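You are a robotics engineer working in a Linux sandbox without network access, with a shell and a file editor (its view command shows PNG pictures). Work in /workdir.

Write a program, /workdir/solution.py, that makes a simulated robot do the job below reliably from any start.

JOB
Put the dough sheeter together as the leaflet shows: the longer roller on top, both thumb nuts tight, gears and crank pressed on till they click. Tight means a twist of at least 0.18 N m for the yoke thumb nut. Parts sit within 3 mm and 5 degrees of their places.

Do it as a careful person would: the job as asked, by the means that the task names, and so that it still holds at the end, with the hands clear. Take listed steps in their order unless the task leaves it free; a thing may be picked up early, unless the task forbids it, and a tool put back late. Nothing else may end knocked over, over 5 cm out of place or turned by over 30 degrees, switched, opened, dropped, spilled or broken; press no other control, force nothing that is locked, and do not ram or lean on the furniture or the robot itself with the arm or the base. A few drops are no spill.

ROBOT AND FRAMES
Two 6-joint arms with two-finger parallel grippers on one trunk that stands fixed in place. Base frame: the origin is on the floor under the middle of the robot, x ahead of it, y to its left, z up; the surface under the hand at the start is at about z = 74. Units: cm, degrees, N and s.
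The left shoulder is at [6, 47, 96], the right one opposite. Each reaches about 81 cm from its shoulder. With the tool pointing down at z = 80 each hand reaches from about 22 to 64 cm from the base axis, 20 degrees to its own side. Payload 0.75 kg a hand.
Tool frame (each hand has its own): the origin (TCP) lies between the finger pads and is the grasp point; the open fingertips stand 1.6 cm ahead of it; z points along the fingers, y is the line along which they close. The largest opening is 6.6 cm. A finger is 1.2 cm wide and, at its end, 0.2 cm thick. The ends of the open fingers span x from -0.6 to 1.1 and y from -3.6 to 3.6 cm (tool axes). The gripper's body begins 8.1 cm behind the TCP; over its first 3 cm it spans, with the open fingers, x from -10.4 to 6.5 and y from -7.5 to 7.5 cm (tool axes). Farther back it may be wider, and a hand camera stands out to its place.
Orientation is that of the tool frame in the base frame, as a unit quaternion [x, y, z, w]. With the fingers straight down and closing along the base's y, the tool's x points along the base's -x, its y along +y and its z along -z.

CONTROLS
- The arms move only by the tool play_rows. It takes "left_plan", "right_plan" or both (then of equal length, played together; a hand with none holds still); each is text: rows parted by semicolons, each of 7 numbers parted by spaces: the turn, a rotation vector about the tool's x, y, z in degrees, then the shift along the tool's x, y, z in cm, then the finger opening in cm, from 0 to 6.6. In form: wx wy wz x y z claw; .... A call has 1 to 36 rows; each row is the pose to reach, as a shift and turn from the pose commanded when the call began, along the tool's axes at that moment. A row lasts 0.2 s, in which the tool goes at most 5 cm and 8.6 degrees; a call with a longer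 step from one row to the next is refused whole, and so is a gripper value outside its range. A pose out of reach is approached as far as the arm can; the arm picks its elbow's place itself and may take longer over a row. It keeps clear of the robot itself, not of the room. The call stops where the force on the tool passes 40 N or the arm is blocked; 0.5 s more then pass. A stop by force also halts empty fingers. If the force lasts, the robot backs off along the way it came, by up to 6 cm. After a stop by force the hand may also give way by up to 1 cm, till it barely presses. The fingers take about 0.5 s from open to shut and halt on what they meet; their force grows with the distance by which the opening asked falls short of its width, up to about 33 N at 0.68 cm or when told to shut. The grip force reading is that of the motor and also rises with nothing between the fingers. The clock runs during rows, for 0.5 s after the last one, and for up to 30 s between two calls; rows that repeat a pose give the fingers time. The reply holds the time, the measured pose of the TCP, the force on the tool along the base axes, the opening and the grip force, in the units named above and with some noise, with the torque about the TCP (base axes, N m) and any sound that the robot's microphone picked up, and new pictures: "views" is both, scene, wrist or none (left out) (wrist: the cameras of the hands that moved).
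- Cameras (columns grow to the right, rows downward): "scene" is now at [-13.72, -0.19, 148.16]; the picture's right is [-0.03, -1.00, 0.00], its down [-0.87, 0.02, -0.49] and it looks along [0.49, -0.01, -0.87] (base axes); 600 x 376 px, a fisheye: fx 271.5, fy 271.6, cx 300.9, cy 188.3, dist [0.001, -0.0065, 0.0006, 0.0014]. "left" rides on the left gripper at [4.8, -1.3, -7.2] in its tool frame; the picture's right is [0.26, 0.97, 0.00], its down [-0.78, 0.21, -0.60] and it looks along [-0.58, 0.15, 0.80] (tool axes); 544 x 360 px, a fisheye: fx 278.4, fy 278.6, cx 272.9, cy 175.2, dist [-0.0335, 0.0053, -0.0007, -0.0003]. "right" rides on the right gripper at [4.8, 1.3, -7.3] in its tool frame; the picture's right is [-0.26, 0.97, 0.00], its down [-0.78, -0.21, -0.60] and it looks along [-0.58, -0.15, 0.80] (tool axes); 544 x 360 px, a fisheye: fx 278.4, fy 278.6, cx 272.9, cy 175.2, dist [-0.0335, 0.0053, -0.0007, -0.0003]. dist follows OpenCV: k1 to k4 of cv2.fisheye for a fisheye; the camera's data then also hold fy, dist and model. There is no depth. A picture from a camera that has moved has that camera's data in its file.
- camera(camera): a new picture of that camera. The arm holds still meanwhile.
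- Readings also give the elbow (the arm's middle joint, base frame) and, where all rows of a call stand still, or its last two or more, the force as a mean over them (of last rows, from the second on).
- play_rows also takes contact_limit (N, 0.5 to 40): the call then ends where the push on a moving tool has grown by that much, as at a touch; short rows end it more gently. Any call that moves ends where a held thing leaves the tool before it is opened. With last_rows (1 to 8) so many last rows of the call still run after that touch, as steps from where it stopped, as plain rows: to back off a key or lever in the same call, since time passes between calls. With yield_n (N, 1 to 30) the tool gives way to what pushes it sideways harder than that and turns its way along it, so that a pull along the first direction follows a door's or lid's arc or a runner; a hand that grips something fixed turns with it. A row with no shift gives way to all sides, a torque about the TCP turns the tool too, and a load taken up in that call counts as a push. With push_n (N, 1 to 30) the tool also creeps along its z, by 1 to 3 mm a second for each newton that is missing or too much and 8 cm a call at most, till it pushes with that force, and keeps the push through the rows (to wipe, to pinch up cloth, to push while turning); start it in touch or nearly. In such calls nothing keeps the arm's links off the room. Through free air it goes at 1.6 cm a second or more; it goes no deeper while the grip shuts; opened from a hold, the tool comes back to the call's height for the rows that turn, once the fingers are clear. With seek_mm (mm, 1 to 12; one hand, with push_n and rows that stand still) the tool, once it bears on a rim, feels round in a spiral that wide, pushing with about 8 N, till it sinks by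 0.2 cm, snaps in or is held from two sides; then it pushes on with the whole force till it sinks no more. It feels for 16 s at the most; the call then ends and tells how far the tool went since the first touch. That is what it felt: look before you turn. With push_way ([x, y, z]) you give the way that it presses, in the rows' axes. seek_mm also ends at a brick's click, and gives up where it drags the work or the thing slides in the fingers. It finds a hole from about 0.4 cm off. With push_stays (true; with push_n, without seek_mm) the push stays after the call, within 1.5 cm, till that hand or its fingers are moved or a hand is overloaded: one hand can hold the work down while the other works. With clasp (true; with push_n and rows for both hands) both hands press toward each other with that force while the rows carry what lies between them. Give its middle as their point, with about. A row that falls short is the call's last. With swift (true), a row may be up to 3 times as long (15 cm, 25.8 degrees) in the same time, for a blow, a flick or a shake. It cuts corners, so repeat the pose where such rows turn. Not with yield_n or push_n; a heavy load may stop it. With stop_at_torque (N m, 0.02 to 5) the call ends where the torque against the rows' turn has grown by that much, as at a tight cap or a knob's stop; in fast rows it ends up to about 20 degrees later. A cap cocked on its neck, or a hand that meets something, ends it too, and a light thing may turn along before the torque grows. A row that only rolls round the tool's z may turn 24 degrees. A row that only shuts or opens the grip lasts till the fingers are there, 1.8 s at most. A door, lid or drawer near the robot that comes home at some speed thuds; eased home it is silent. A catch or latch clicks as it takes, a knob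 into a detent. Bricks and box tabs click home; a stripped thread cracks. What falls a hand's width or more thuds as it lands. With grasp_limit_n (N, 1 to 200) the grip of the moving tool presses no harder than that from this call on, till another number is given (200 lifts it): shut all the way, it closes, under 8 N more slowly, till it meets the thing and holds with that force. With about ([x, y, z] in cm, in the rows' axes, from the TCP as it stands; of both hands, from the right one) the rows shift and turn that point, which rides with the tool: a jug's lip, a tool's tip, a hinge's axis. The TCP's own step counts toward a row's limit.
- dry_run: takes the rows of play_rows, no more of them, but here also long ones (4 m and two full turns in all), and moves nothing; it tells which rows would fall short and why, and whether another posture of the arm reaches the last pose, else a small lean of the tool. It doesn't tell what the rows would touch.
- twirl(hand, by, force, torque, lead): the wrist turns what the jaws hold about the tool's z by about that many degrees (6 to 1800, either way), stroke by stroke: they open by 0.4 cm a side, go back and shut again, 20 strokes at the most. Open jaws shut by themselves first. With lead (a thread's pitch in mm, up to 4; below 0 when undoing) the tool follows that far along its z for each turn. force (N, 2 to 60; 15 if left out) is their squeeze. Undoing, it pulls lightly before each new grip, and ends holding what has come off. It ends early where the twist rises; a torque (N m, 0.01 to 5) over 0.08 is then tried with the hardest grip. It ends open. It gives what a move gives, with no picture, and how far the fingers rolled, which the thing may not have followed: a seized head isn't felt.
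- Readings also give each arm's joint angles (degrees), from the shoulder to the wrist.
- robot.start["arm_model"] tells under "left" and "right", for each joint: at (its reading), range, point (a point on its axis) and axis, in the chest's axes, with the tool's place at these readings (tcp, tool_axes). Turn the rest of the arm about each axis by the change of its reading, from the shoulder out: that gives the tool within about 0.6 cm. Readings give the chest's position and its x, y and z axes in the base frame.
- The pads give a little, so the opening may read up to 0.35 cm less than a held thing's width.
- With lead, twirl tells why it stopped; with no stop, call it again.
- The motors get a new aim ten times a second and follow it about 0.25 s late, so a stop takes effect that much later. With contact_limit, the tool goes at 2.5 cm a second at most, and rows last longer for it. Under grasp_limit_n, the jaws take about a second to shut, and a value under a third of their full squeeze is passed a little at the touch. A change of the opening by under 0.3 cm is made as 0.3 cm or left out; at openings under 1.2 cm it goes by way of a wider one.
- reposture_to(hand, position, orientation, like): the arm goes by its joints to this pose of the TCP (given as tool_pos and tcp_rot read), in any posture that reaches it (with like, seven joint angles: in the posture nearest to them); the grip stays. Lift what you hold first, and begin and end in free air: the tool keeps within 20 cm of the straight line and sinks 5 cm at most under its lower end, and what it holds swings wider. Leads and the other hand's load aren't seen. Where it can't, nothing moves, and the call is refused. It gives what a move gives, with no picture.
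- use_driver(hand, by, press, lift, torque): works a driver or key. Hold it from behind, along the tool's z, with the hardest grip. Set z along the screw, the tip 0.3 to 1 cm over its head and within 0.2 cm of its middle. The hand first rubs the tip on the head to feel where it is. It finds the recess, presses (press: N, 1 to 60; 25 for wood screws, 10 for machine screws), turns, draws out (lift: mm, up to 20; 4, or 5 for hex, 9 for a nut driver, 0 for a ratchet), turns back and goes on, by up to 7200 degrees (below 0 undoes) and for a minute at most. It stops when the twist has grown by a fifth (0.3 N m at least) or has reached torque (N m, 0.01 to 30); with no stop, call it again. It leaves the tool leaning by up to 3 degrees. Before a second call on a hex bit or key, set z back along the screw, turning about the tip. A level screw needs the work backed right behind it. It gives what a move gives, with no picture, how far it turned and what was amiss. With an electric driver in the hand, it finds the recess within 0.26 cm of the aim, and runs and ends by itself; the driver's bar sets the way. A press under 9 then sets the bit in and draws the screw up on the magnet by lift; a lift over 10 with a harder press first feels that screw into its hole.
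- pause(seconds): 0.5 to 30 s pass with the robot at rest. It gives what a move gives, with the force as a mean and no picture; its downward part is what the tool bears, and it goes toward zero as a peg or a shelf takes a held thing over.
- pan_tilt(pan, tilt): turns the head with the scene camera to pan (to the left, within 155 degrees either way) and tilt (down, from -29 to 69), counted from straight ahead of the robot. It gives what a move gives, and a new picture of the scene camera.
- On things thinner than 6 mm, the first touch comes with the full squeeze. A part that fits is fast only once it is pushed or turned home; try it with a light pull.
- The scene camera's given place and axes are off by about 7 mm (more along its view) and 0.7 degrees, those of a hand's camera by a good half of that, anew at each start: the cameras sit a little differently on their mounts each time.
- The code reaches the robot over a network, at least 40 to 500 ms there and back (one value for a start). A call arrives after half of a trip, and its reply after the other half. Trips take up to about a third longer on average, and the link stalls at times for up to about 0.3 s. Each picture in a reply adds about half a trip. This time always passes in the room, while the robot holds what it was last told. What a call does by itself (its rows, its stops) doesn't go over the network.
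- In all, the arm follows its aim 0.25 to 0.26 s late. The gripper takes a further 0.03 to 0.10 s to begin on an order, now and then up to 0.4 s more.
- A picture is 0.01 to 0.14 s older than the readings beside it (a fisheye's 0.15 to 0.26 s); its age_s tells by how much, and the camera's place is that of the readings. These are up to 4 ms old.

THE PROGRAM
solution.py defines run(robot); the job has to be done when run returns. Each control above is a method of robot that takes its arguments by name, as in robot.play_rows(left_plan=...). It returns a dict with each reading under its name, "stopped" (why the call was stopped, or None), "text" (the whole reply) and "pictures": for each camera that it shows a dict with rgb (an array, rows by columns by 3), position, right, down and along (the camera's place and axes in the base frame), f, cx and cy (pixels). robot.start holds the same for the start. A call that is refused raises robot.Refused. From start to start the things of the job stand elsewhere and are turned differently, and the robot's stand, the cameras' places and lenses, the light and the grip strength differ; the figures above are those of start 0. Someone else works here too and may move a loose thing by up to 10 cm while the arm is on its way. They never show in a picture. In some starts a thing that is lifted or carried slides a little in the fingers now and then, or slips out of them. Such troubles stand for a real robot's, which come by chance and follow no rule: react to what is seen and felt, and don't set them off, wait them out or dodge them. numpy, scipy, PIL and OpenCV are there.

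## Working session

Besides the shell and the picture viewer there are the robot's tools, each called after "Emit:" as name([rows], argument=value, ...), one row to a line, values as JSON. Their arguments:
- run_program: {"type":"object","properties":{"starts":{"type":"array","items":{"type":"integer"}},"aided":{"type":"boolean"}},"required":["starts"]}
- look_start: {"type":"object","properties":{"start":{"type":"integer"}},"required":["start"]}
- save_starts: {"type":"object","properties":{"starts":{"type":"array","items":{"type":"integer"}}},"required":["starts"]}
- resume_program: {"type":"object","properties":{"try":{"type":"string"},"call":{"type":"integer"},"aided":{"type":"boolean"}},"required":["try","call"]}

Start 0 reads:
t: 0.0
left_tool_pos: [28.25, 5.84, 106.73]
left_tcp_rot: [0.003, 1.0, 0.008, -0.004]
left_wrist_force: [-0.8, 0.1, -0.4]
left_ft_torque: [-0.01, 0.01, 0.02]
left_width: 6.6
left_finger_force: 0.1
left_joint angles: [61.6, 24.1, 0.0, 54.9, 0.1, 102.0, 61.3]
left_elbow: [14.38, 31.49, 120.99]
right_tool_pos: [32.23, -26.66, 111.8]
right_tcp_rot: [-0.001, 1.0, -0.004, -0.005]
right_wrist_force: [0.0, 0.5, -0.3]
right_ft_torque: [0.01, -0.01, 0.0]
right_width: 6.6
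right_finger_force: 0.2
right_joint angles: [37.8, -3.7, 0.0, 83.2, 0.0, 101.3, 37.6]
right_elbow: [9.19, -44.59, 126.31]
chest position: [-0.01, -0.0, 96.0]
chest axes: [[1.0, 0.0, 0.0], [0.0, 1.0, 0.0], [0.0, 0.0, 1.0]]
head pan, tilt: [-1.6, 60.7]
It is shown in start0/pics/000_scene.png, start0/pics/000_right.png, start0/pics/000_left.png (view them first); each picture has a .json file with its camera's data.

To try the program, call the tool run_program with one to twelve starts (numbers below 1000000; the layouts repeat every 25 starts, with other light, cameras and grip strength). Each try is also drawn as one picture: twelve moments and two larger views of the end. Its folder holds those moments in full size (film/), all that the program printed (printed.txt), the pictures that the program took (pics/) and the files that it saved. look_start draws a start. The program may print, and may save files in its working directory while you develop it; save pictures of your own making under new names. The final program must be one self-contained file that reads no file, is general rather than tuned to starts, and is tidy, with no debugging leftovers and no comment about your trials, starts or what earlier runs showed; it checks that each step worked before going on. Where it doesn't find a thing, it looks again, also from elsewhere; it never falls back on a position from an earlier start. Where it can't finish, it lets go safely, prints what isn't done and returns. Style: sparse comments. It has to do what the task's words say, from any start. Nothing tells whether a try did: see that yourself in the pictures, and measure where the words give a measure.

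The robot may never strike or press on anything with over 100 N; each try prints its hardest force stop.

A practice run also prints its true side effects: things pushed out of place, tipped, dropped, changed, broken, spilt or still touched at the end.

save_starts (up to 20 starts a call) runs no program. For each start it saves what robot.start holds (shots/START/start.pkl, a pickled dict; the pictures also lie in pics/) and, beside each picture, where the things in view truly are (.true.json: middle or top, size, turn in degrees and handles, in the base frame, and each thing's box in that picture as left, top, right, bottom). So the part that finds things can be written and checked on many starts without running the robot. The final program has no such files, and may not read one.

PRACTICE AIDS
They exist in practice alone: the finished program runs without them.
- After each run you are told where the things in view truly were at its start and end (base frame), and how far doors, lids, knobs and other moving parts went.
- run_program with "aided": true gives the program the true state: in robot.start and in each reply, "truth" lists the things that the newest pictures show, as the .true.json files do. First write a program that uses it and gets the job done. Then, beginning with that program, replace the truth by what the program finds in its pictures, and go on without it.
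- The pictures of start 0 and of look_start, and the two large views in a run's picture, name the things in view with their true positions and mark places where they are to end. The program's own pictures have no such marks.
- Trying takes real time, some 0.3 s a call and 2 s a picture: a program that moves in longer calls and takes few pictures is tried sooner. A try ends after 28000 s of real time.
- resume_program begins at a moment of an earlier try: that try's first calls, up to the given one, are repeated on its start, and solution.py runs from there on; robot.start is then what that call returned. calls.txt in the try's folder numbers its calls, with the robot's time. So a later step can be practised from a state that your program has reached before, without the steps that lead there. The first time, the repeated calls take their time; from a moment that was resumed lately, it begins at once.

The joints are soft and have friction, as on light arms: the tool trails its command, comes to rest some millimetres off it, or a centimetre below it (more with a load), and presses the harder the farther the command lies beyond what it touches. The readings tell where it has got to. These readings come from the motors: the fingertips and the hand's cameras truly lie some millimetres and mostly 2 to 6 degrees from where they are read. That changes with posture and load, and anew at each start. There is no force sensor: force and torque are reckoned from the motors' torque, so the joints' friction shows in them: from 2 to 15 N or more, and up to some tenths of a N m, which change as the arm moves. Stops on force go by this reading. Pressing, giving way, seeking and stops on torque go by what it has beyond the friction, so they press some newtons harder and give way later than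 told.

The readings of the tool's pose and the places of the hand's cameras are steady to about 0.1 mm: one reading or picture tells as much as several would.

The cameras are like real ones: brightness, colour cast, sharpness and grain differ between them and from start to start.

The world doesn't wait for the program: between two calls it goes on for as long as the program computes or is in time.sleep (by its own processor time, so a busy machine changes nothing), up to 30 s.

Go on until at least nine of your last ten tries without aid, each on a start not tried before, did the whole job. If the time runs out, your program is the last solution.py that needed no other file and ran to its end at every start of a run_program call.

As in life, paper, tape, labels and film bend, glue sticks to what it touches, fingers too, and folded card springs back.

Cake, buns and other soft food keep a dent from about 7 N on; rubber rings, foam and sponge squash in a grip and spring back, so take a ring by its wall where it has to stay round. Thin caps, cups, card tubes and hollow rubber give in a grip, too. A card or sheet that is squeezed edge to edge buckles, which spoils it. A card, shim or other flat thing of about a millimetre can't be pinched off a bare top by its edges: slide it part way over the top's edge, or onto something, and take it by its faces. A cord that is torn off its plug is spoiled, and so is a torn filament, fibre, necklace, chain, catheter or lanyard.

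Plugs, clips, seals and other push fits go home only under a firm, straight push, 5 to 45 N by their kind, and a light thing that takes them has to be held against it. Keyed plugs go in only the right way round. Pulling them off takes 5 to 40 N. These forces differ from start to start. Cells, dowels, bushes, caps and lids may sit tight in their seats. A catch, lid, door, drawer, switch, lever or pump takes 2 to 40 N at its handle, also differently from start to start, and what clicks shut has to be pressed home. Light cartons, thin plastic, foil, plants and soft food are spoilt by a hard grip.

```bash
cd /workdir; ls -laR . | head -50; cat start0/pics/*.json; nproc; free -g; python3 -c "import cv2, scipy, numpy; print(cv2.__version__, scipy.__version__, numpy.__version__)"; pip list 2>/dev/null
```

```text
.:
total 16
drwxr-xr-x  4 agent agent 4096 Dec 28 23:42 .
drwxr-xr-x 22 root  root  4096 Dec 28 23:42 ..
drwxr-xr-x  2 agent agent 4096 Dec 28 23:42 pics
drwxr-xr-x  3 agent agent 4096 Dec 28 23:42 start0

./pics:
total 8
drwxr-xr-x 2 agent agent 4096 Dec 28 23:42 .
drwxr-xr-x 4 agent agent 4096 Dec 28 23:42 ..

./start0:
total 12
drwxr-xr-x 3 agent agent 4096 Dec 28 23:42 .
drwxr-xr-x 4 agent agent 4096 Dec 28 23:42 ..
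drwxr-xr-x 2 agent agent 4096 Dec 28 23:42 pics

./start0/pics:
total 908
drwxr-xr-x 2 agent agent   4096 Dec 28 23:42 .
drwxr-xr-x 3 agent agent   4096 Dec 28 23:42 ..
-rw-r--r-- 1 agent agent    273 Jan  1  1970 000_left.json
-rw-r--r-- 1 agent agent 314472 Jan  1  1970 000_left.png
-rw-r--r-- 1 agent agent    274 Jan  1  1970 000_right.json
-rw-r--r-- 1 agent agent 258045 Jan  1  1970 000_right.png
-rw-r--r-- 1 agent agent    272 Jan  1  1970 000_scene.json
-rw-r--r-- 1 agent agent 334491 Jan  1  1970 000_scene.png
{"position": [23.41, 4.48, 113.95], "right": [-0.2513, 0.9678, 0.0174], "down": [0.7821, 0.1924, 0.5927], "along": [0.5702, 0.1626, -0.8052], "f": 278.4, "cx": 272.9, "cy": 175.2, "fy": 278.6, "dist": [-0.0335, 0.0053, -0.0007, -0.0003], "model": "fisheye", "age_s": 0.164}{"position": [27.46, -25.37, 119.2], "right": [0.2539, 0.9672, -0.0107], "down": [0.7828, -0.199, 0.5896], "along": [0.5681, -0.158, -0.8076], "f": 278.4, "cx": 272.9, "cy": 175.2, "fy": 278.6, "dist": [-0.0335, 0.0053, -0.0007, -0.0003], "model": "fisheye", "age_s": 0.226}{"position": [-13.72, -0.19, 148.16], "right": [-0.0276, -0.9996, 0.0], "down": [-0.8719, 0.0241, -0.4892], "along": [0.489, -0.0135, -0.8722], "f": 271.5, "cx": 300.9, "cy": 188.3, "fy": 271.6, "dist": [0.001, -0.0065, 0.0006, 0.0014], "model": "fisheye", "age_s": 0.196}2
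               total        used        free      shared  buff/cache   available
Mem:               3           0           3           0           0           3
Swap:              0           0           0
4.12.0 1.16.1 2.3.5
```

View /workdir/start0/pics/000_scene.png

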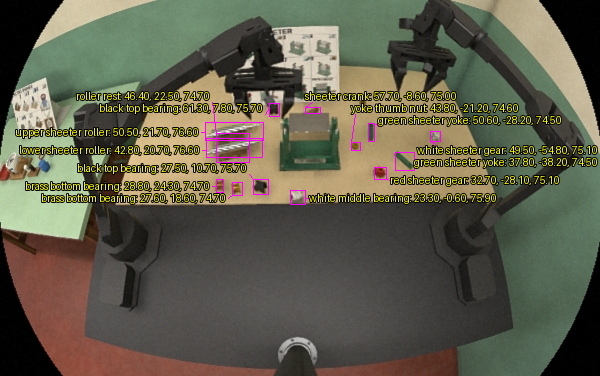

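View /workdir/start0/pics/000_right.png

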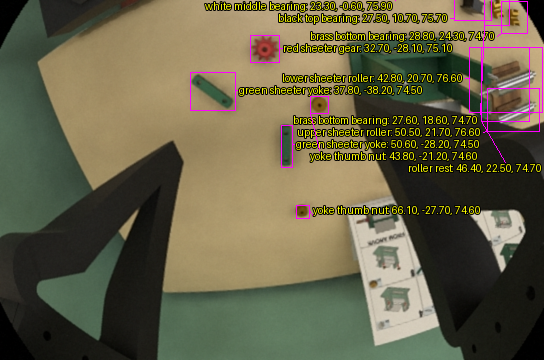

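View /workdir/start0/pics/000_left.png

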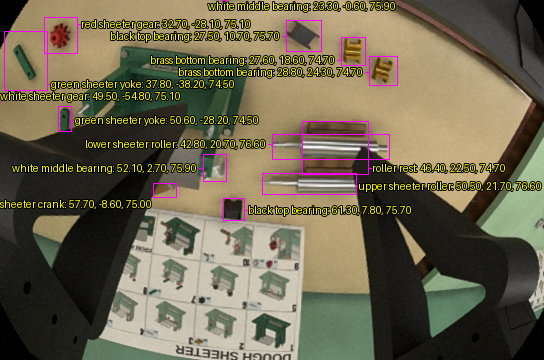

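Emit:
save_starts(starts=[0,1,2,3,4,5,6,7,8,9,10,11,12,13,14,15,16,17,18,19])

```text
shots/0: start.pkl, pics/000_scene.true.json, pics/000_right.true.json, pics/000_left.true.json
shots/1: start.pkl, pics/000_scene.true.json, pics/000_right.true.json, pics/000_left.true.json
shots/2: start.pkl, pics/000_scene.true.json, pics/000_right.true.json, pics/000_left.true.json
shots/3: start.pkl, pics/000_scene.true.json, pics/000_right.true.json, pics/000_left.true.json
shots/4: start.pkl, pics/000_scene.true.json, pics/000_right.true.json, pics/000_left.true.json
shots/5: start.pkl, pics/000_scene.true.json, pics/000_right.true.json, pics/000_left.true.json
shots/6: start.pkl, pics/000_scene.true.json, pics/000_right.true.json, pics/000_left.true.json
shots/7: start.pkl, pics/000_scene.true.json, pics/000_right.true.json, pics/000_left.true.json
shots/8: start.pkl, pics/000_scene.true.json, pics/000_right.true.json, pics/000_left.true.json
shots/9: start.pkl, pics/000_scene.true.json, pics/000_right.true.json, pics/000_left.true.json
shots/10: start.pkl, pics/000_scene.true.json, pics/000_right.true.json, pics/000_left.true.json
shots/11: start.pkl, pics/000_scene.true.json, pics/000_right.true.json, pics/000_left.true.json
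shots/12: start.pkl, pics/000_scene.true.json, pics/000_right.true.json, pics/000_left.true.json
shots/13: start.pkl, pics/000_scene.true.json, pics/000_right.true.json, pics/000_left.true.json
shots/14: start.pkl, pics/000_scene.true.json, pics/000_right.true.json, pics/000_left.true.json
shots/15: start.pkl, pics/000_scene.true.json, pics/000_right.true.json, pics/000_left.true.json
shots/16: start.pkl, pics/000_scene.true.json, pics/000_right.true.json, pics/000_left.true.json
shots/17: start.pkl, pics/000_scene.true.json, pics/000_right.true.json, pics/000_left.true.json
shots/18: start.pkl, pics/000_scene.true.json, pics/000_right.true.json, pics/000_left.true.json
shots/19: start.pkl, pics/000_scene.true.json, pics/000_right.true.json, pics/000_left.true.json
```

Emit:
look_start(start=1)

```text
t: 0.0
left_tool_pos: [29.56, 19.4, 111.62]
left_tcp_rot: [0.002, 1.0, 0.004, -0.004]
left_wrist_force: [-0.1, 0.0, -0.2]
left_ft_torque: [-0.02, 0.02, -0.02]
left_width: 6.6
left_finger_force: 0.1
left_joint angles: [49.5, 2.3, 0.0, 76.4, 0.1, 102.1, 49.3]
left_elbow: [10.6, 41.59, 125.7]
right_tool_pos: [27.87, -7.22, 108.09]
right_tcp_rot: [-0.003, 1.0, -0.007, -0.004]
right_wrist_force: [0.0, -0.1, -0.1]
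right_ft_torque: [-0.03, 0.02, -0.01]
right_width: 6.6
right_finger_force: 0.0
right_joint angles: [61.2, 21.2, 0.0, 56.8, 0.1, 102.9, 60.8]
right_elbow: [13.9, -32.61, 121.81]
chest position: [-0.01, -0.01, 96.01]
chest axes: [[1.0, 0.0, 0.0], [0.0, 1.0, 0.0], [0.0, 0.0, 1.0]]
head pan, tilt: [19.9, 67.8]
pictures: runs/002_start1/pics/000_scene.png, runs/002_start1/pics/000_right.png, runs/002_start1/pics/000_left.png
```

```bash
cd /workdir; ls -la shots/0 shots/0/pics runs/*; cat shots/0/pics/000_scene.true.json; echo; cat shots/0/pics/000_left.true.json; python3 -c "
import pickle
d=pickle.load(open('shots/0/start.pkl','rb'))
for k,v in d.items():
    if k=='pictures':
        for c,p in v.items(): print(c,{a:(b if a!='rgb' else b.shape) for a,b in p.items()})
    else: print(k,v)
"
```

```text
runs/002_start1:
total 12
drwxr-xr-x 3 agent agent 4096 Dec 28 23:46 .
drwxr-xr-x 3 agent agent 4096 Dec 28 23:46 ..
drwxr-xr-x 2 agent agent 4096 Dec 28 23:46 pics

shots/0:
total 1828
drwxr-xr-x  3 agent agent    4096 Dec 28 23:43 .
drwxr-xr-x 22 agent agent    4096 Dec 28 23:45 ..
drwxr-xr-x  2 agent agent    4096 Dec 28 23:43 pics
-rw-r--r--  1 agent agent 1856856 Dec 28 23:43 start.pkl

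shots/0/pics:
total 896
drwxr-xr-x 2 agent agent   4096 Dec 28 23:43 .
drwxr-xr-x 3 agent agent   4096 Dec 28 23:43 ..
-rw-r--r-- 1 agent agent    273 Jan  1  1970 000_left.json
-rw-r--r-- 1 agent agent 302795 Jan  1  1970 000_left.png
-rw-r--r-- 1 agent agent   2650 Jan  1  1970 000_left.true.json
-rw-r--r-- 1 agent agent    274 Jan  1  1970 000_right.json
-rw-r--r-- 1 agent agent 246733 Jan  1  1970 000_right.png
-rw-r--r-- 1 agent agent   2598 Jan  1  1970 000_right.true.json
-rw-r--r-- 1 agent agent    272 Jan  1  1970 000_scene.json
-rw-r--r-- 1 agent agent 330676 Jan  1  1970 000_scene.png
-rw-r--r-- 1 agent agent   2670 Jan  1  1970 000_scene.true.json
{"time_s": 0.0, "things": [{"name": "brass bottom bearing", "centre": [28.8, 24.3, 74.7], "size": [2.3, 3.6, 1.4], "yaw": 95.0, "tilt": 0, "foot_top_z": [74.0, 75.4], "box": [216, 179, 223, 192]}, {"name": "brass bottom bearing", "centre": [27.6, 18.6, 74.7], "size": [2.3, 3.6, 1.4], "yaw": 106.0, "tilt": 0, "foot_top_z": [74.0, 75.4], "box": [232, 182, 242, 195]}, {"name": "white middle bearing", "centre": [52.1, 2.7, 75.9], "size": [2.3, 3.6, 3.7], "yaw": 28.0, "tilt": 0, "foot_top_z": [74.0, 77.7]}, {"name": "white middle bearing", "centre": [23.3, -0.6, 75.9], "size": [2.3, 3.6, 3.7], "yaw": 21.0, "tilt": 0, "foot_top_z": [74.0, 77.7], "box": [290, 190, 305, 204]}, {"name": "black top bearing", "centre": [27.5, 10.7, 75.7], "size": [2.3, 3.6, 3.4], "yaw": 163.0, "tilt": 0, "foot_top_z": [74.0, 77.4], "box": [253, 179, 268, 194]}, {"name": "black top bearing", "centre": [61.3, 7.8, 75.7], "size": [2.3, 3.6, 3.4], "yaw": -173.0, "tilt": 0, "foot_top_z": [74.0, 77.4], "box": [269, 103, 279, 116]}, {"name": "lower sheeter roller", "centre": [42.8, 20.7, 76.6], "size": [3.6, 3.6, 19.5], "yaw": 13.0, "tilt": 90, "foot_top_z":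 [74.7, 78.5], "box": [206, 138, 262, 157]}, {"name": "upper sheeter roller", "centre": [50.5, 21.7, 76.6], "size": [3.6, 3.6, 21.0], "yaw": -167.0, "tilt": 90, "foot_top_z": [74.7, 78.5], "box": [205, 122, 263, 140]}, {"name": "green sheeter yoke", "centre": [50.6, -28.2, 74.5], "size": [1.8, 8.0, 1.0], "yaw": -100.0, "tilt": 0, "foot_top_z": [74.0, 75.0], "box": [368, 123, 374, 141]}, {"name": "green sheeter yoke", "centre": [37.8, -38.2, 74.5], "size": [1.8, 8.0, 1.0], "yaw": -52.0, "tilt": 0, "foot_top_z": [74.0, 75.0], "box": [395, 152, 414, 170]}, {"name": "yoke thumb nut", "centre": [66.1, -27.7, 74.6], "size": [2.6, 2.5, 1.2], "yaw": -149.0, "tilt": 0, "foot_top_z": [74.0, 75.2]}, {"name": "yoke thumb nut", "centre": [43.8, -21.2, 74.6], "size": [2.6, 2.5, 1.2], "yaw": 88.0, "tilt": 0, "foot_top_z": [74.0, 75.2], "box": [351, 142, 360, 150]}, {"name": "white sheeter gear", "centre": [49.5, -54.8, 75.1], "size": [4.2, 4.4, 2.2], "yaw": -161.0, "tilt": 0, "foot_top_z": [74.0, 76.2], "box": [430, 131, 440, 141]}, {"name": "red sheeter gear", "centre": [32.7, -28.1, 75.1], "size": [4.4, 4.2, 2.2], "yaw": 70.0, "tilt": 0, "foot_top_z": [74.0, 76.2], "box": [374, 167, 386, 179]}, {"name": "sheeter crank", "centre": [57.7, -8.6, 75.0], "size": [8.1, 2.1, 6.0], "yaw": 36.0, "tilt": 90, "foot_top_z": [73.9, 76.1], "box": [305, 107, 320, 113]}, {"name": "roller rest", "centre": [46.4, 22.5, 74.7], "size": [10.0, 14.0, 1.5], "yaw": -77.0, "tilt": 0, "foot_top_z": [74.0, 75.5], "box": [216, 133, 249, 162]}]}
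{"time_s": 0.0, "things": [{"name": "brass bottom bearing", "centre": [28.8, 24.3, 74.7], "size": [2.3, 3.6, 1.4], "yaw": 95.0, "tilt": 0, "foot_top_z": [74.0, 75.4], "box": [369, 56, 397, 85]}, {"name": "brass bottom bearing", "centre": [27.6, 18.6, 74.7], "size": [2.3, 3.6, 1.4], "yaw": 106.0, "tilt": 0, "foot_top_z": [74.0, 75.4], "box": [341, 37, 365, 65]}, {"name": "white middle bearing", "centre": [52.1, 2.7, 75.9], "size": [2.3, 3.6, 3.7], "yaw": 28.0, "tilt": 0, "foot_top_z": [74.0, 77.7], "box": [203, 154, 226, 181]}, {"name": "white middle bearing", "centre": [23.3, -0.6, 75.9], "size": [2.3, 3.6, 3.7], "yaw": 21.0, "tilt": 0, "foot_top_z": [74.0, 77.7], "box": [208, -25, 244, -2]}, {"name": "black top bearing", "centre": [27.5, 10.7, 75.7], "size": [2.3, 3.6, 3.4], "yaw": 163.0, "tilt": 0, "foot_top_z": [74.0, 77.4], "box": [286, 20, 321, 51]}, {"name": "black top bearing", "centre": [61.3, 7.8, 75.7], "size": [2.3, 3.6, 3.4], "yaw": -173.0, "tilt": 0, "foot_top_z": [74.0, 77.4], "box": [223, 198, 244, 220]}, {"name": "lower sheeter roller", "centre": [42.8, 20.7, 76.6], "size": [3.6, 3.6, 19.5], "yaw": 13.0, "tilt": 90, "foot_top_z": [74.7, 78.5], "box": [272, 134, 389, 159]}, {"name": "upper sheeter roller", "centre": [50.5, 21.7, 76.6], "size": [3.6, 3.6, 21.0], "yaw": -167.0, "tilt": 90, "foot_top_z": [74.7, 78.5], "box": [262, 173, 356, 194]}, {"name": "green sheeter yoke", "centre": [50.6, -28.2, 74.5], "size": [1.8, 8.0, 1.0], "yaw": -100.0, "tilt": 0, "foot_top_z": [74.0, 75.0], "box": [58, 106, 71, 131]}, {"name": "green sheeter yoke", "centre": [37.8, -38.2, 74.5], "size": [1.8, 8.0, 1.0], "yaw": -52.0, "tilt": 0, "foot_top_z": [74.0, 75.0], "box": [4, 31, 47, 90]}, {"name": "yoke thumb nut", "centre": [66.1, -27.7, 74.6], "size": [2.6, 2.5, 1.2], "yaw":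 -149.0, "tilt": 0, "foot_top_z": [74.0, 75.2]}, {"name": "yoke thumb nut", "centre": [43.8, -21.2, 74.6], "size": [2.6, 2.5, 1.2], "yaw": 88.0, "tilt": 0, "foot_top_z": [74.0, 75.2]}, {"name": "white sheeter gear", "centre": [49.5, -54.8, 75.1], "size": [4.2, 4.4, 2.2], "yaw": -161.0, "tilt": 0, "foot_top_z": [74.0, 76.2], "box": [-19, 97, -3, 122]}, {"name": "red sheeter gear", "centre": [32.7, -28.1, 75.1], "size": [4.4, 4.2, 2.2], "yaw": 70.0, "tilt": 0, "foot_top_z": [74.0, 76.2], "box": [44, 17, 77, 53]}, {"name": "sheeter crank", "centre": [57.7, -8.6, 75.0], "size": [8.1, 2.1, 6.0], "yaw": 36.0, "tilt": 90, "foot_top_z": [73.9, 76.1], "box": [153, 183, 176, 197]}, {"name": "roller rest", "centre": [46.4, 22.5, 74.7], "size": [10.0, 14.0, 1.5], "yaw": -77.0, "tilt": 0, "foot_top_z": [74.0, 75.5], "box": [302, 121, 368, 174]}]}stopped None
text t: 0.0
left_tool_pos: [28.25, 5.84, 106.73]
left_tcp_rot: [0.003, 1.0, 0.008, -0.004]
left_wrist_force: [-0.8, 0.1, -0.4]
left_ft_torque: [-0.01, 0.01, 0.02]
left_width: 6.6
left_finger_force: 0.1
left_joint angles: [61.6, 24.1, 0.0, 54.9, 0.1, 102.0, 61.3]
left_elbow: [14.38, 31.49, 120.99]
right_tool_pos: [32.23, -26.66, 111.8]
right_tcp_rot: [-0.001, 1.0, -0.004, -0.005]
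right_wrist_force: [0.0, 0.5, -0.3]
right_ft_torque: [0.01, -0.01, 0.0]
right_width: 6.6
right_finger_force: 0.2
right_joint angles: [37.8, -3.7, 0.0, 83.2, 0.0, 101.3, 37.6]
right_elbow: [9.19, -44.59, 126.31]
chest position: [-0.01, -0.0, 96.0]
chest axes: [[1.0, 0.0, 0.0], [0.0, 1.0, 0.0], [0.0, 0.0, 1.0]]
head pan, tilt: [-1.6, 60.7]
t 0.0
left_tool_pos [28.25, 5.84, 106.73]
left_tcp_rot [0.003, 1.0, 0.008, -0.004]
left_wrist_force [-0.8, 0.1, -0.4]
left_ft_torque [-0.01, 0.01, 0.02]
left_width 6.6
left_finger_force 0.1
left_joint angles [61.6, 24.1, 0.0, 54.9, 0.1, 102.0, 61.3]
left_elbow [14.38, 31.49, 120.99]
right_tool_pos [32.23, -26.66, 111.8]
right_tcp_rot [-0.001, 1.0, -0.004, -0.005]
right_wrist_force [0.0, 0.5, -0.3]
right_ft_torque [0.01, -0.01, 0.0]
right_width 6.6
right_finger_force 0.2
right_joint angles [37.8, -3.7, 0.0, 83.2, 0.0, 101.3, 37.6]
right_elbow [9.19, -44.59, 126.31]
chest position [-0.01, -0.0, 96.0]
chest axes [[1.0, 0.0, 0.0], [0.0, 1.0, 0.0], [0.0, 0.0, 1.0]]
head pan, tilt [-1.6, 60.7]
scene {'position': array([-13.72,  -0.19, 148.16]), 'right': array([-0.0276, -0.9996,  0.    ]), 'down': array([-0.8719,  0.0241, -0.4892]), 'along': array([ 0.489 , -0.0135, -0.8722]), 'f': 271.5, 'cx': 300.9, 'cy': 188.3, 'fy': 271.6, 'dist': array([ 0.001 , -0.0065,  0.0006,  0.0014]), 'model': 'fisheye', 'age_s': 0.196, 'rgb': (376, 600, 3)}
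right {'position': array([ 27.46, -25.37, 119.2 ]), 'right': array([ 0.2539,  0.9672, -0.0107]), 'down': array([ 0.7828, -0.199 ,  0.5896]), 'along': array([ 0.5681, -0.158 , -0.8076]), 'f': 278.4, 'cx': 272.9, 'cy': 175.2, 'fy': 278.6, 'dist': array([-0.0335,  0.0053, -0.0007, -0.0003]), 'model': 'fisheye', 'age_s': 0.226, 'rgb': (360, 544, 3)}
left {'position': array([ 23.41,   4.48, 113.95]), 'right': array([-0.2513,  0.9678,  0.0174]), 'down': array([0.7821, 0.1924, 0.5927]), 'along': array([ 0.5702,  0.1626, -0.8052]), 'f': 278.4, 'cx': 272.9, 'cy': 175.2, 'fy': 278.6, 'dist': array([-0.0335,  0.0053, -0.0007, -0.0003]), 'model': 'fisheye', 'age_s': 0.164, 'rgb': (360, 544, 3)}
arm_model {'left': {'at': [61.58, 24.09, 0.0, 54.91, 0.07, 102.02, 61.29], 'range': [[-175.0, 175.0], [-104.0, 70.0], [0.0, 0.0], [2.0, 178.0], [-175.0, 175.0], [-105.0, 126.0], [-175.0, 175.0]], 'point': [[6.0, 47.0, -4.8], [6.0, 47.0, 0.0], [6.0, 47.0, 0.0], [14.41, 31.45, 24.96], [23.76, 14.18, 28.78], [28.43, 5.55, 30.68], [28.33, 5.71, 20.21]], 'axis': [[0.0, 0.0, -1.0], [0.8795, 0.4759, 0.0], [0.0, 0.0, 0.0], [0.8795, 0.4759, 0.0], [-0.4671, 0.8633, -0.1909], [0.8796, 0.4757, -0.0012], [0.0095, -0.015, 0.9998]], 'slides': [False, False, False, False, False, False, False], 'tcp': [28.25, 5.85, 10.71], 'tool_axes': [[-1.0, 0.0044, 0.0087], [0.0046, 0.9999, 0.015], [-0.0087, 0.015, -0.9999]]}, 'right': {'at': [37.81, -3.72, 0.0, 83.23, 0.01, 101.34, 37.64], 'range': [[-175.0, 175.0], [-104.0, 70.0], [0.0, 0.0], [2.0, 178.0], [-175.0, 175.0], [-105.0, 126.0], [-175.0, 175.0]], 'point': [[6.0, -47.0, -4.81], [6.0, -47.0, 0.0], [6.0, -47.0, 0.0], [9.16, -44.55, 30.32], [24.69, -32.5, 33.97], [32.46, -26.47, 35.79], [32.34, -26.56, 25.31]], 'axis': [[0.0, 0.0, 1.0], [-0.6131, 0.79, 0.0], [0.0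, 0.0, 0.0], [-0.6131, 0.79, 0.0], [0.7768, 0.6028, 0.1821], [-0.6131, 0.79, 0.0001], [-0.0117, -0.0089, -0.9999]], 'slides': [False, False, False, False, False, False, False], 'tcp': [32.23, -26.65, 15.81], 'tool_axes': [[-0.9999, -0.0021, 0.0109], [-0.0022, 1.0, -0.0089], [-0.0109, -0.0089, -0.9999]]}}
```

View /workdir/runs/002_start1/pics/000_scene.png

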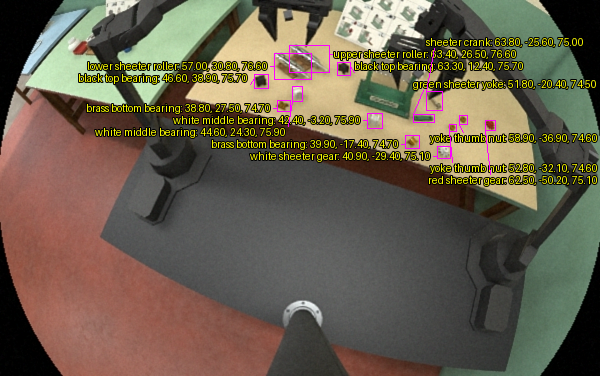

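Emit:
save_starts(starts=[20,21,22,23,24])

```text
shots/20: start.pkl, pics/000_scene.true.json, pics/000_right.true.json, pics/000_left.true.json
shots/21: start.pkl, pics/000_scene.true.json, pics/000_right.true.json, pics/000_left.true.json
shots/22: start.pkl, pics/000_scene.true.json, pics/000_right.true.json, pics/000_left.true.json
shots/23: start.pkl, pics/000_scene.true.json, pics/000_right.true.json, pics/000_left.true.json
shots/24: start.pkl, pics/000_scene.true.json, pics/000_right.true.json, pics/000_left.true.json
```

```bash
cd /workdir; mkdir -p tmp; cat > tmp/ov.py <<'E'
import pickle, json, numpy as np, cv2
ims=[]
for s in range(25):
    d=pickle.load(open(f'shots/{s}/start.pkl','rb'))
    im=d['pictures']['scene']['rgb'].copy()
    cv2.putText(im,str(s),(10,30),0,1,(255,255,0),2)
    ims.append(im)
    t={}
    for c in ['scene','left','right']:
        for x in json.load(open(f'shots/{s}/pics/000_{c}.true.json'))['things']:
            t[(x['name'],tuple(x['centre']))]=x
    print(s,d['head pan, tilt'],d['left_tool_pos'],d['right_tool_pos'], d['pictures']['scene']['position'])
    for k,x in t.items(): print('    ',x['name'],x['centre'],x['size'],x['yaw'],x['tilt'],x['foot_top_z'], {a:b for a,b in x.items() if a not in('name','centre','size','yaw','tilt','foot_top_z','box')} or '')
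for k in range(3):
    sub=ims[k*9:k*9+9]
    while len(sub)<9: sub.append(np.zeros_like(ims[0]))
    cv2.imwrite(f'tmp/ov{k}.png',np.vstack([np.hstack(sub[i*3:i*3+3]) for i in range(3)])[...,::-1])
E
python3 tmp/ov.py > tmp/ov.txt; head -120 tmp/ov.txt; grep -v '^ ' tmp/ov.txt
```

```text
0 [-1.6, 60.7] [28.25, 5.84, 106.73] [32.23, -26.66, 111.8] [-13.72  -0.19 148.16]
     brass bottom bearing [28.8, 24.3, 74.7] [2.3, 3.6, 1.4] 95.0 0 [74.0, 75.4] 
     brass bottom bearing [27.6, 18.6, 74.7] [2.3, 3.6, 1.4] 106.0 0 [74.0, 75.4] 
     white middle bearing [52.1, 2.7, 75.9] [2.3, 3.6, 3.7] 28.0 0 [74.0, 77.7] 
     white middle bearing [23.3, -0.6, 75.9] [2.3, 3.6, 3.7] 21.0 0 [74.0, 77.7] 
     black top bearing [27.5, 10.7, 75.7] [2.3, 3.6, 3.4] 163.0 0 [74.0, 77.4] 
     black top bearing [61.3, 7.8, 75.7] [2.3, 3.6, 3.4] -173.0 0 [74.0, 77.4] 
     lower sheeter roller [42.8, 20.7, 76.6] [3.6, 3.6, 19.5] 13.0 90 [74.7, 78.5] 
     upper sheeter roller [50.5, 21.7, 76.6] [3.6, 3.6, 21.0] -167.0 90 [74.7, 78.5] 
     green sheeter yoke [50.6, -28.2, 74.5] [1.8, 8.0, 1.0] -100.0 0 [74.0, 75.0] 
     green sheeter yoke [37.8, -38.2, 74.5] [1.8, 8.0, 1.0] -52.0 0 [74.0, 75.0] 
     yoke thumb nut [66.1, -27.7, 74.6] [2.6, 2.5, 1.2] -149.0 0 [74.0, 75.2] 
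     yoke thumb nut [43.8, -21.2, 74.6] [2.6, 2.5, 1.2] 88.0 0 [74.0, 75.2] 
     white sheeter gear [49.5, -54.8, 75.1] [4.2, 4.4, 2.2] -161.0 0 [74.0, 76.2] 
     red sheeter gear [32.7, -28.1, 75.1] [4.4, 4.2, 2.2] 70.0 0 [74.0, 76.2] 
     sheeter crank [57.7, -8.6, 75.0] [8.1, 2.1, 6.0] 36.0 90 [73.9, 76.1] 
     roller rest [46.4, 22.5, 74.7] [10.0, 14.0, 1.5] -77.0 0 [74.0, 75.5] 
1 [19.9, 67.8] [29.56, 19.4, 111.62] [27.87, -7.22, 108.09] [-15.04   2.05 147.36]
     brass bottom bearing [38.8, 27.5, 74.7] [2.3, 3.6, 1.4] -12.0 0 [74.0, 75.4] 
     brass bottom bearing [39.9, -17.4, 74.7] [2.3, 3.6, 1.4] 58.0 0 [74.0, 75.4] 
     white middle bearing [42.4, -3.2, 75.9] [2.3, 3.6, 3.7] -179.0 0 [74.0, 77.7] 
     white middle bearing [44.6, 24.3, 75.9] [2.3, 3.6, 3.7] 133.0 0 [74.0, 77.7] 
     black top bearing [46.6, 38.9, 75.7] [2.3, 3.6, 3.4] 37.0 0 [74.0, 77.4] 
     black top bearing [63.3, 12.4, 75.7] [2.3, 3.6, 3.4] 149.0 0 [74.0, 77.4] 
     lower sheeter roller [57.0, 30.8, 76.6] [3.6, 3.6, 19.5] -28.0 90 [74.7, 78.5] 
     upper sheeter roller [63.4, 26.5, 76.6] [3.6, 3.6, 21.0] 152.0 90 [74.7, 78.5] 
     green sheeter yoke [51.8, -20.4, 74.5] [1.8, 8.0, 1.0] -156.0 0 [74.0, 75.0] 
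     yoke thumb nut [58.9, -36.9, 74.6] [2.6, 2.5, 1.2] 127.0 0 [74.0, 75.2] 
     yoke thumb nut [52.8, -32.1, 74.6] [2.6, 2.5, 1.2] -1.0 0 [74.0, 75.2] 
     white sheeter gear [40.9, -29.4, 75.1] [4.2, 4.4, 2.2] -159.0 0 [74.0, 76.2] 
     red sheeter gear [62.5, -50.2, 75.1] [4.4, 4.2, 2.2] 66.0 0 [74.0, 76.2] 
     sheeter crank [63.8, -25.6, 75.0] [8.1, 2.1, 6.0] 41.0 90 [73.9, 76.1] 
2 [0.3, 51.6] [32.68, 13.15, 102.89] [34.29, -8.18, 102.76] [-1.2650e+01  5.0000e-02  1.4936e+02]
     brass bottom bearing [46.8, 14.6, 74.7] [2.3, 3.6, 1.4] -78.0 0 [74.0, 75.4] 
     brass bottom bearing [31.0, -5.7, 74.7] [2.3, 3.6, 1.4] -73.0 0 [74.0, 75.4] 
     white middle bearing [29.3, 11.7, 75.9] [2.3, 3.6, 3.7] -89.0 0 [74.0, 77.7] 
     white middle bearing [31.6, 38.5, 75.9] [2.3, 3.6, 3.7] 113.0 0 [74.0, 77.7] 
     black top bearing [24.7, 6.4, 75.7] [2.3, 3.6, 3.4] 153.0 0 [74.0, 77.4] 
     black top bearing [36.7, 17.9, 75.7] [2.3, 3.6, 3.4] -102.0 0 [74.0, 77.4] 
     lower sheeter roller [42.3, 31.1, 76.6] [3.6, 3.6, 19.5] -16.0 90 [74.7, 78.5] 
     upper sheeter roller [49.5, 28.3, 76.6] [3.6, 3.6, 21.0] 164.0 90 [74.7, 78.5] 
     green sheeter yoke [25.5, -5.3, 74.5] [1.8, 8.0, 1.0] 5.0 0 [74.0, 75.0] 
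     green sheeter yoke [63.7, -29.9, 74.5] [1.8, 8.0, 1.0] -17.0 0 [74.0, 75.0] 
     yoke thumb nut [51.5, -35.3, 74.6] [2.6, 2.5, 1.2] -130.0 0 [74.0, 75.2] 
     yoke thumb nut [28.8, -40.3, 74.6] [2.6, 2.5, 1.2] 61.0 0 [74.0, 75.2] 
     white sheeter gear [44.3, -34.3, 75.1] [4.2, 4.4, 2.2] 4.0 0 [74.0, 76.2] 
     red sheeter gear [32.5, -27.9, 75.1] [4.4, 4.2, 2.2] -46.0 0 [74.0, 76.2] 
     sheeter crank [44.0, -21.3, 75.0] [8.1, 2.1, 6.0] 130.0 90 [73.9, 76.1] 
     roller rest [46.3, 31.0, 74.7] [10.0, 14.0, 1.5] -106.0 0 [74.0, 75.5] 
3 [-22.5, 59.3] [26.53, 11.47, 108.46] [27.21, -9.64, 109.65] [-14.08  -2.74 148.33]
     brass bottom bearing [33.6, 6.4, 74.7] [2.3, 3.6, 1.4] -162.0 0 [74.0, 75.4] 
     brass bottom bearing [60.2, 8.6, 74.7] [2.3, 3.6, 1.4] 63.0 0 [74.0, 75.4] 
     white middle bearing [32.8, -1.3, 75.9] [2.3, 3.6, 3.7] -161.0 0 [74.0, 77.7] 
     white middle bearing [35.1, 14.6, 75.9] [2.3, 3.6, 3.7] -11.0 0 [74.0, 77.7] 
     black top bearing [44.6, 37.1, 75.7] [2.3, 3.6, 3.4] 152.0 0 [74.0, 77.4] 
     black top bearing [34.1, 34.5, 75.7] [2.3, 3.6, 3.4] -118.0 0 [74.0, 77.4] 
     lower sheeter roller [51.8, 33.9, 76.6] [3.6, 3.6, 19.5] -10.0 90 [74.7, 78.5] 
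     upper sheeter roller [59.3, 31.8, 76.6] [3.6, 3.6, 21.0] 170.0 90 [74.7, 78.5] 
     green sheeter yoke [54.2, -31.7, 74.5] [1.8, 8.0, 1.0] -61.0 0 [74.0, 75.0] 
     green sheeter yoke [34.7, -13.3, 74.5] [1.8, 8.0, 1.0] 32.0 0 [74.0, 75.0] 
     yoke thumb nut [43.0, -32.5, 74.6] [2.6, 2.5, 1.2] -82.0 0 [74.0, 75.2] 
     yoke thumb nut [60.6, -37.6, 74.6] [2.6, 2.5, 1.2] -69.0 0 [74.0, 75.2] 
     white sheeter gear [53.3, -17.2, 75.1] [4.2, 4.4, 2.2] 6.0 0 [74.0, 76.2] 
     red sheeter gear [34.8, -30.6, 75.1] [4.4, 4.2, 2.2] -85.0 0 [74.0, 76.2] 
     sheeter crank [46.9, -45.2, 75.0] [8.1, 2.1, 6.0] 175.0 90 [73.9, 76.1] 
4 [-2.5, 38.7] [32.66, 13.54, 106.08] [33.02, -12.39, 102.87] [-11.49  -0.4  151.31]
     brass bottom bearing [35.7, 2.2, 74.7] [2.3, 3.6, 1.4] -3.0 0 [74.0, 75.4] 
     brass bottom bearing [41.9, 22.2, 74.7] [2.3, 3.6, 1.4] -6.0 0 [74.0, 75.4] 
     white middle bearing [34.3, 10.0, 75.9] [2.3, 3.6, 3.7] -147.0 0 [74.0, 77.7] 
     white middle bearing [46.6, 42.9, 75.9] [2.3, 3.6, 3.7] 83.0 0 [74.0, 77.7] 
     black top bearing [34.6, 19.8, 75.7] [2.3, 3.6, 3.4] -105.0 0 [74.0, 77.4] 
     lower sheeter roller [58.2, 29.9, 76.6] [3.6, 3.6, 19.5] -34.0 90 [74.7, 78.5] 
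     upper sheeter roller [64.1, 25.0, 76.6] [3.6, 3.6, 21.0] 146.0 90 [74.7, 78.5] 
     green sheeter yoke [46.3, -32.9, 74.5] [1.8, 8.0, 1.0] 13.0 0 [74.0, 75.0] 
     green sheeter yoke [57.3, -46.8, 74.5] [1.8, 8.0, 1.0] 71.0 0 [74.0, 75.0] 
     yoke thumb nut [38.8, -48.1, 74.6] [2.6, 2.5, 1.2] 82.0 0 [74.0, 75.2] 
     yoke thumb nut [40.1, -39.0, 74.6] [2.6, 2.5, 1.2] -19.0 0 [74.0, 75.2] 
     white sheeter gear [54.4, -21.8, 75.1] [4.2, 4.4, 2.2] 89.0 0 [74.0, 76.2] 
     red sheeter gear [62.6, -13.8, 75.1] [4.4, 4.2, 2.2] 57.0 0 [74.0, 76.2] 
     sheeter crank [75.5, -40.3, 75.0] [8.1, 2.1, 6.0] -74.0 90 [73.9, 76.1] 
5 [18.1, 57.0] [27.19, 9.91, 106.03] [41.15, -26.92, 102.94] [-13.63   2.31 148.63]
     brass bottom bearing [46.7, 4.2, 74.7] [2.3, 3.6, 1.4] -158.0 0 [74.0, 75.4] 
     brass bottom bearing [33.1, -7.4, 74.7] [2.3, 3.6, 1.4] -116.0 0 [74.0, 75.4] 
     white middle bearing [38.9, 29.2, 75.9] [2.3, 3.6, 3.7] 0.0 0 [74.0, 77.7] 
     white middle bearing [35.8, 4.5, 75.9] [2.3, 3.6, 3.7] -167.0 0 [74.0, 77.7] 
     black top bearing [36.5, 21.8, 75.7] [2.3, 3.6, 3.4] 156.0 0 [74.0, 77.4] 
     black top bearing [33.0, -1.9, 75.7] [2.3, 3.6, 3.4] 6.0 0 [74.0, 77.4] 
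     lower sheeter roller [52.9, 19.5, 76.6] [3.6, 3.6, 19.5] 12.0 90 [74.7, 78.5] 
     upper sheeter roller [60.6, 20.4, 76.6] [3.6, 3.6, 21.0] -168.0 90 [74.7, 78.5] 
     green sheeter yoke [47.8, -45.2, 74.5] [1.8, 8.0, 1.0] 170.0 0 [74.0, 75.0] 
     green sheeter yoke [61.2, -32.8, 74.5] [1.8, 8.0, 1.0] -165.0 0 [74.0, 75.0] 
     yoke thumb nut [41.6, -41.5, 74.6] [2.6, 2.5, 1.2] -99.0 0 [74.0, 75.2] 
     yoke thumb nut [50.8, -27.0, 74.6] [2.6, 2.5, 1.2] 174.0 0 [74.0, 75.2] 
     white sheeter gear [29.3, -28.2, 75.1] [4.2, 4.4, 2.2] 159.0 0 [74.0, 76.2] 
     red sheeter gear [31.5, -18.7, 75.1] [4.4, 4.2, 2.2] -174.0 0 [74.0, 76.2] 
     sheeter crank [60.7, -17.8, 75.0] [8.1, 2.1, 6.0] -121.0 90 [73.9, 76.1] 
6 [16.1, 37.6] [32.85, 25.95, 111.22] [28.65, -3.45, 105.96] [-11.76   2.58 151.49]
     brass bottom bearing [29.4, 39.0, 74.7] [2.3, 3.6, 1.4] -30.0 0 [74.0, 75.4] 
     brass bottom bearing [30.0, 46.4, 74.7] [2.3, 3.6, 1.4] -77.0 0 [74.0, 75.4] 
     white middle bearing [30.5, -5.6, 75.9] [2.3, 3.6, 3.7] -84.0 0 [74.0, 77.7] 
     white middle bearing [51.1, 19.7, 75.9] [2.3, 3.6, 3.7] 86.0 0 [74.0, 77.7] 
     black top bearing [37.2, 25.5, 75.7] [2.3, 3.6, 3.4] -46.0 0 [74.0, 77.4] 
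     black top bearing [47.2, 25.0, 75.7] [2.3, 3.6, 3.4] -148.0 0 [74.0, 77.4] 
     lower sheeter roller [44.9, 41.9, 76.6] [3.6, 3.6, 19.5] 8.0 90 [74.7, 78.5] 
     upper sheeter roller [52.6, 42.3, 76.6] [3.6, 3.6, 21.0] -172.0 90 [74.7, 78.5] 
     green sheeter yoke [54.4, -38.8, 74.5] [1.8, 8.0, 1.0] -11.0 0 [74.0, 75.0] 
     green sheeter yoke [54.7, -13.5, 74.5] [1.8, 8.0, 1.0] 156.0 0 [74.0, 75.0] 
     yoke thumb nut [31.4, -15.5, 74.6] [2.6, 2.5, 1.2] -33.0 0 [74.0, 75.2] 
     yoke thumb nut [50.7, -31.5, 74.6] [2.6, 2.5, 1.2] 89.0 0 [74.0, 75.2] 
     white sheeter gear [51.0, -21.7, 75.1] [4.2, 4.4, 2.2] -177.0 0 [74.0, 76.2] 
     red sheeter gear [37.1, -28.5, 75.1] [4.4, 4.2, 2.2] 76.0 0 [74.0, 76.2] 
     sheeter crank [41.0, -8.4, 75.0] [8.1, 2.1, 6.0] 49.0 90 [73.9, 76.1] 
     roller rest [48.6, 43.4, 74.7] [10.0, 14.0, 1.5] -82.0 0 [74.0, 75.5] 
7 [0.3, 36.6] [30.17, 29.06, 115.9] [28.83, -1.81, 106.76] [-1.1330e+01  5.0000e-02  1.5167e+02]
     brass bottom bearing [23.0, 42.3, 74.7] [2.3, 3.6, 1.4] -58.0 0 [74.0, 75.4] 
     white middle bearing [27.3, 60.0, 75.9] [2.3, 3.6, 3.7] -63.0 0 [74.0, 77.7] 
     white middle bearing [24.8, 34.5, 75.9] [2.3, 3.6, 3.7] -93.0 0 [74.0, 77.7] 
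     black top bearing [29.9, 22.8, 75.7] [2.3, 3.6, 3.4] -62.0 0 [74.0, 77.4] 
     black top bearing [54.0, 30.2, 75.7] [2.3, 3.6, 3.4] -87.0 0 [74.0, 77.4] 
     lower sheeter roller [37.2, 46.8, 76.6] [3.6, 3.6, 19.5] 11.0 90 [74.7, 78.5] 
0 [-1.6, 60.7] [28.25, 5.84, 106.73] [32.23, -26.66, 111.8] [-13.72  -0.19 148.16]
1 [19.9, 67.8] [29.56, 19.4, 111.62] [27.87, -7.22, 108.09] [-15.04   2.05 147.36]
2 [0.3, 51.6] [32.68, 13.15, 102.89] [34.29, -8.18, 102.76] [-1.2650e+01  5.0000e-02  1.4936e+02]
3 [-22.5, 59.3] [26.53, 11.47, 108.46] [27.21, -9.64, 109.65] [-14.08  -2.74 148.33]
4 [-2.5, 38.7] [32.66, 13.54, 106.08] [33.02, -12.39, 102.87] [-11.49  -0.4  151.31]
5 [18.1, 57.0] [27.19, 9.91, 106.03] [41.15, -26.92, 102.94] [-13.63   2.31 148.63]
6 [16.1, 37.6] [32.85, 25.95, 111.22] [28.65, -3.45, 105.96] [-11.76   2.58 151.49]
7 [0.3, 36.6] [30.17, 29.06, 115.9] [28.83, -1.81, 106.76] [-1.1330e+01  5.0000e-02  1.5167e+02]
8 [-14.5, 49.7] [31.63, 15.82, 106.49] [26.32, -11.78, 107.42] [-12.7   -2.06 149.64]
9 [-5.7, 66.2] [33.22, 25.44, 110.01] [27.97, -6.99, 108.63] [-14.49  -0.61 147.53]
10 [14.5, 54.2] [30.73, 28.41, 113.67] [34.7, -6.24, 102.76] [-13.18   1.94 149.  ]
11 [3.9, 65.2] [31.6, 15.96, 106.18] [33.7, -10.4, 102.84] [-14.33   0.44 147.63]
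12 [5.4, 53.1] [34.77, 23.16, 105.89] [33.65, -10.57, 102.81] [-12.84   0.75 149.15]
13 [-9.3, 36.0] [32.33, 14.13, 102.9] [32.37, -13.99, 104.82] [-11.41  -1.52 151.75]
14 [-3.8, 47.1] [32.8, 13.15, 102.88] [32.73, -13.18, 102.93] [-12.2   -0.56 150.02]
15 [-10.6, 34.5] [26.94, 10.44, 105.85] [31.74, -15.36, 102.95] [-11.35  -1.76 151.99]
16 [27.5, 49.7] [30.35, 18.22, 110.63] [27.68, -8.18, 107.53] [-13.38   3.81 149.63]
17 [-12.4, 64.6] [34.97, 4.5, 102.69] [29.93, -18.8, 110.25] [-14.38  -1.38 147.71]
18 [-26.8, 60.0] [27.83, 7.52, 107.15] [30.04, -18.65, 107.64] [-14.39  -3.18 148.24]
19 [2.6, 39.0] [31.82, 15.31, 102.87] [33.12, -12.18, 104.86] [-11.51   0.42 151.26]
20 [21.1, 68.8] [32.79, 25.83, 107.08] [28.4, -5.04, 107.21] [-15.21   2.12 147.25]
21 [-20.8, 52.9] [34.84, 5.35, 102.78] [42.29, -27.64, 102.89] [-13.3   -2.81 149.18]
22 [-3.0, 67.1] [32.9, 12.82, 102.87] [27.77, -7.83, 108.32] [-14.48  -0.33 147.17]
23 [13.7, 45.7] [34.71, 6.13, 102.76] [45.16, -32.36, 102.89] [-12.3    2.04 150.22]
24 [9.7, 56.8] [28.05, 21.66, 113.53] [35.22, -2.05, 102.69] [-13.34   1.25 148.66]
```

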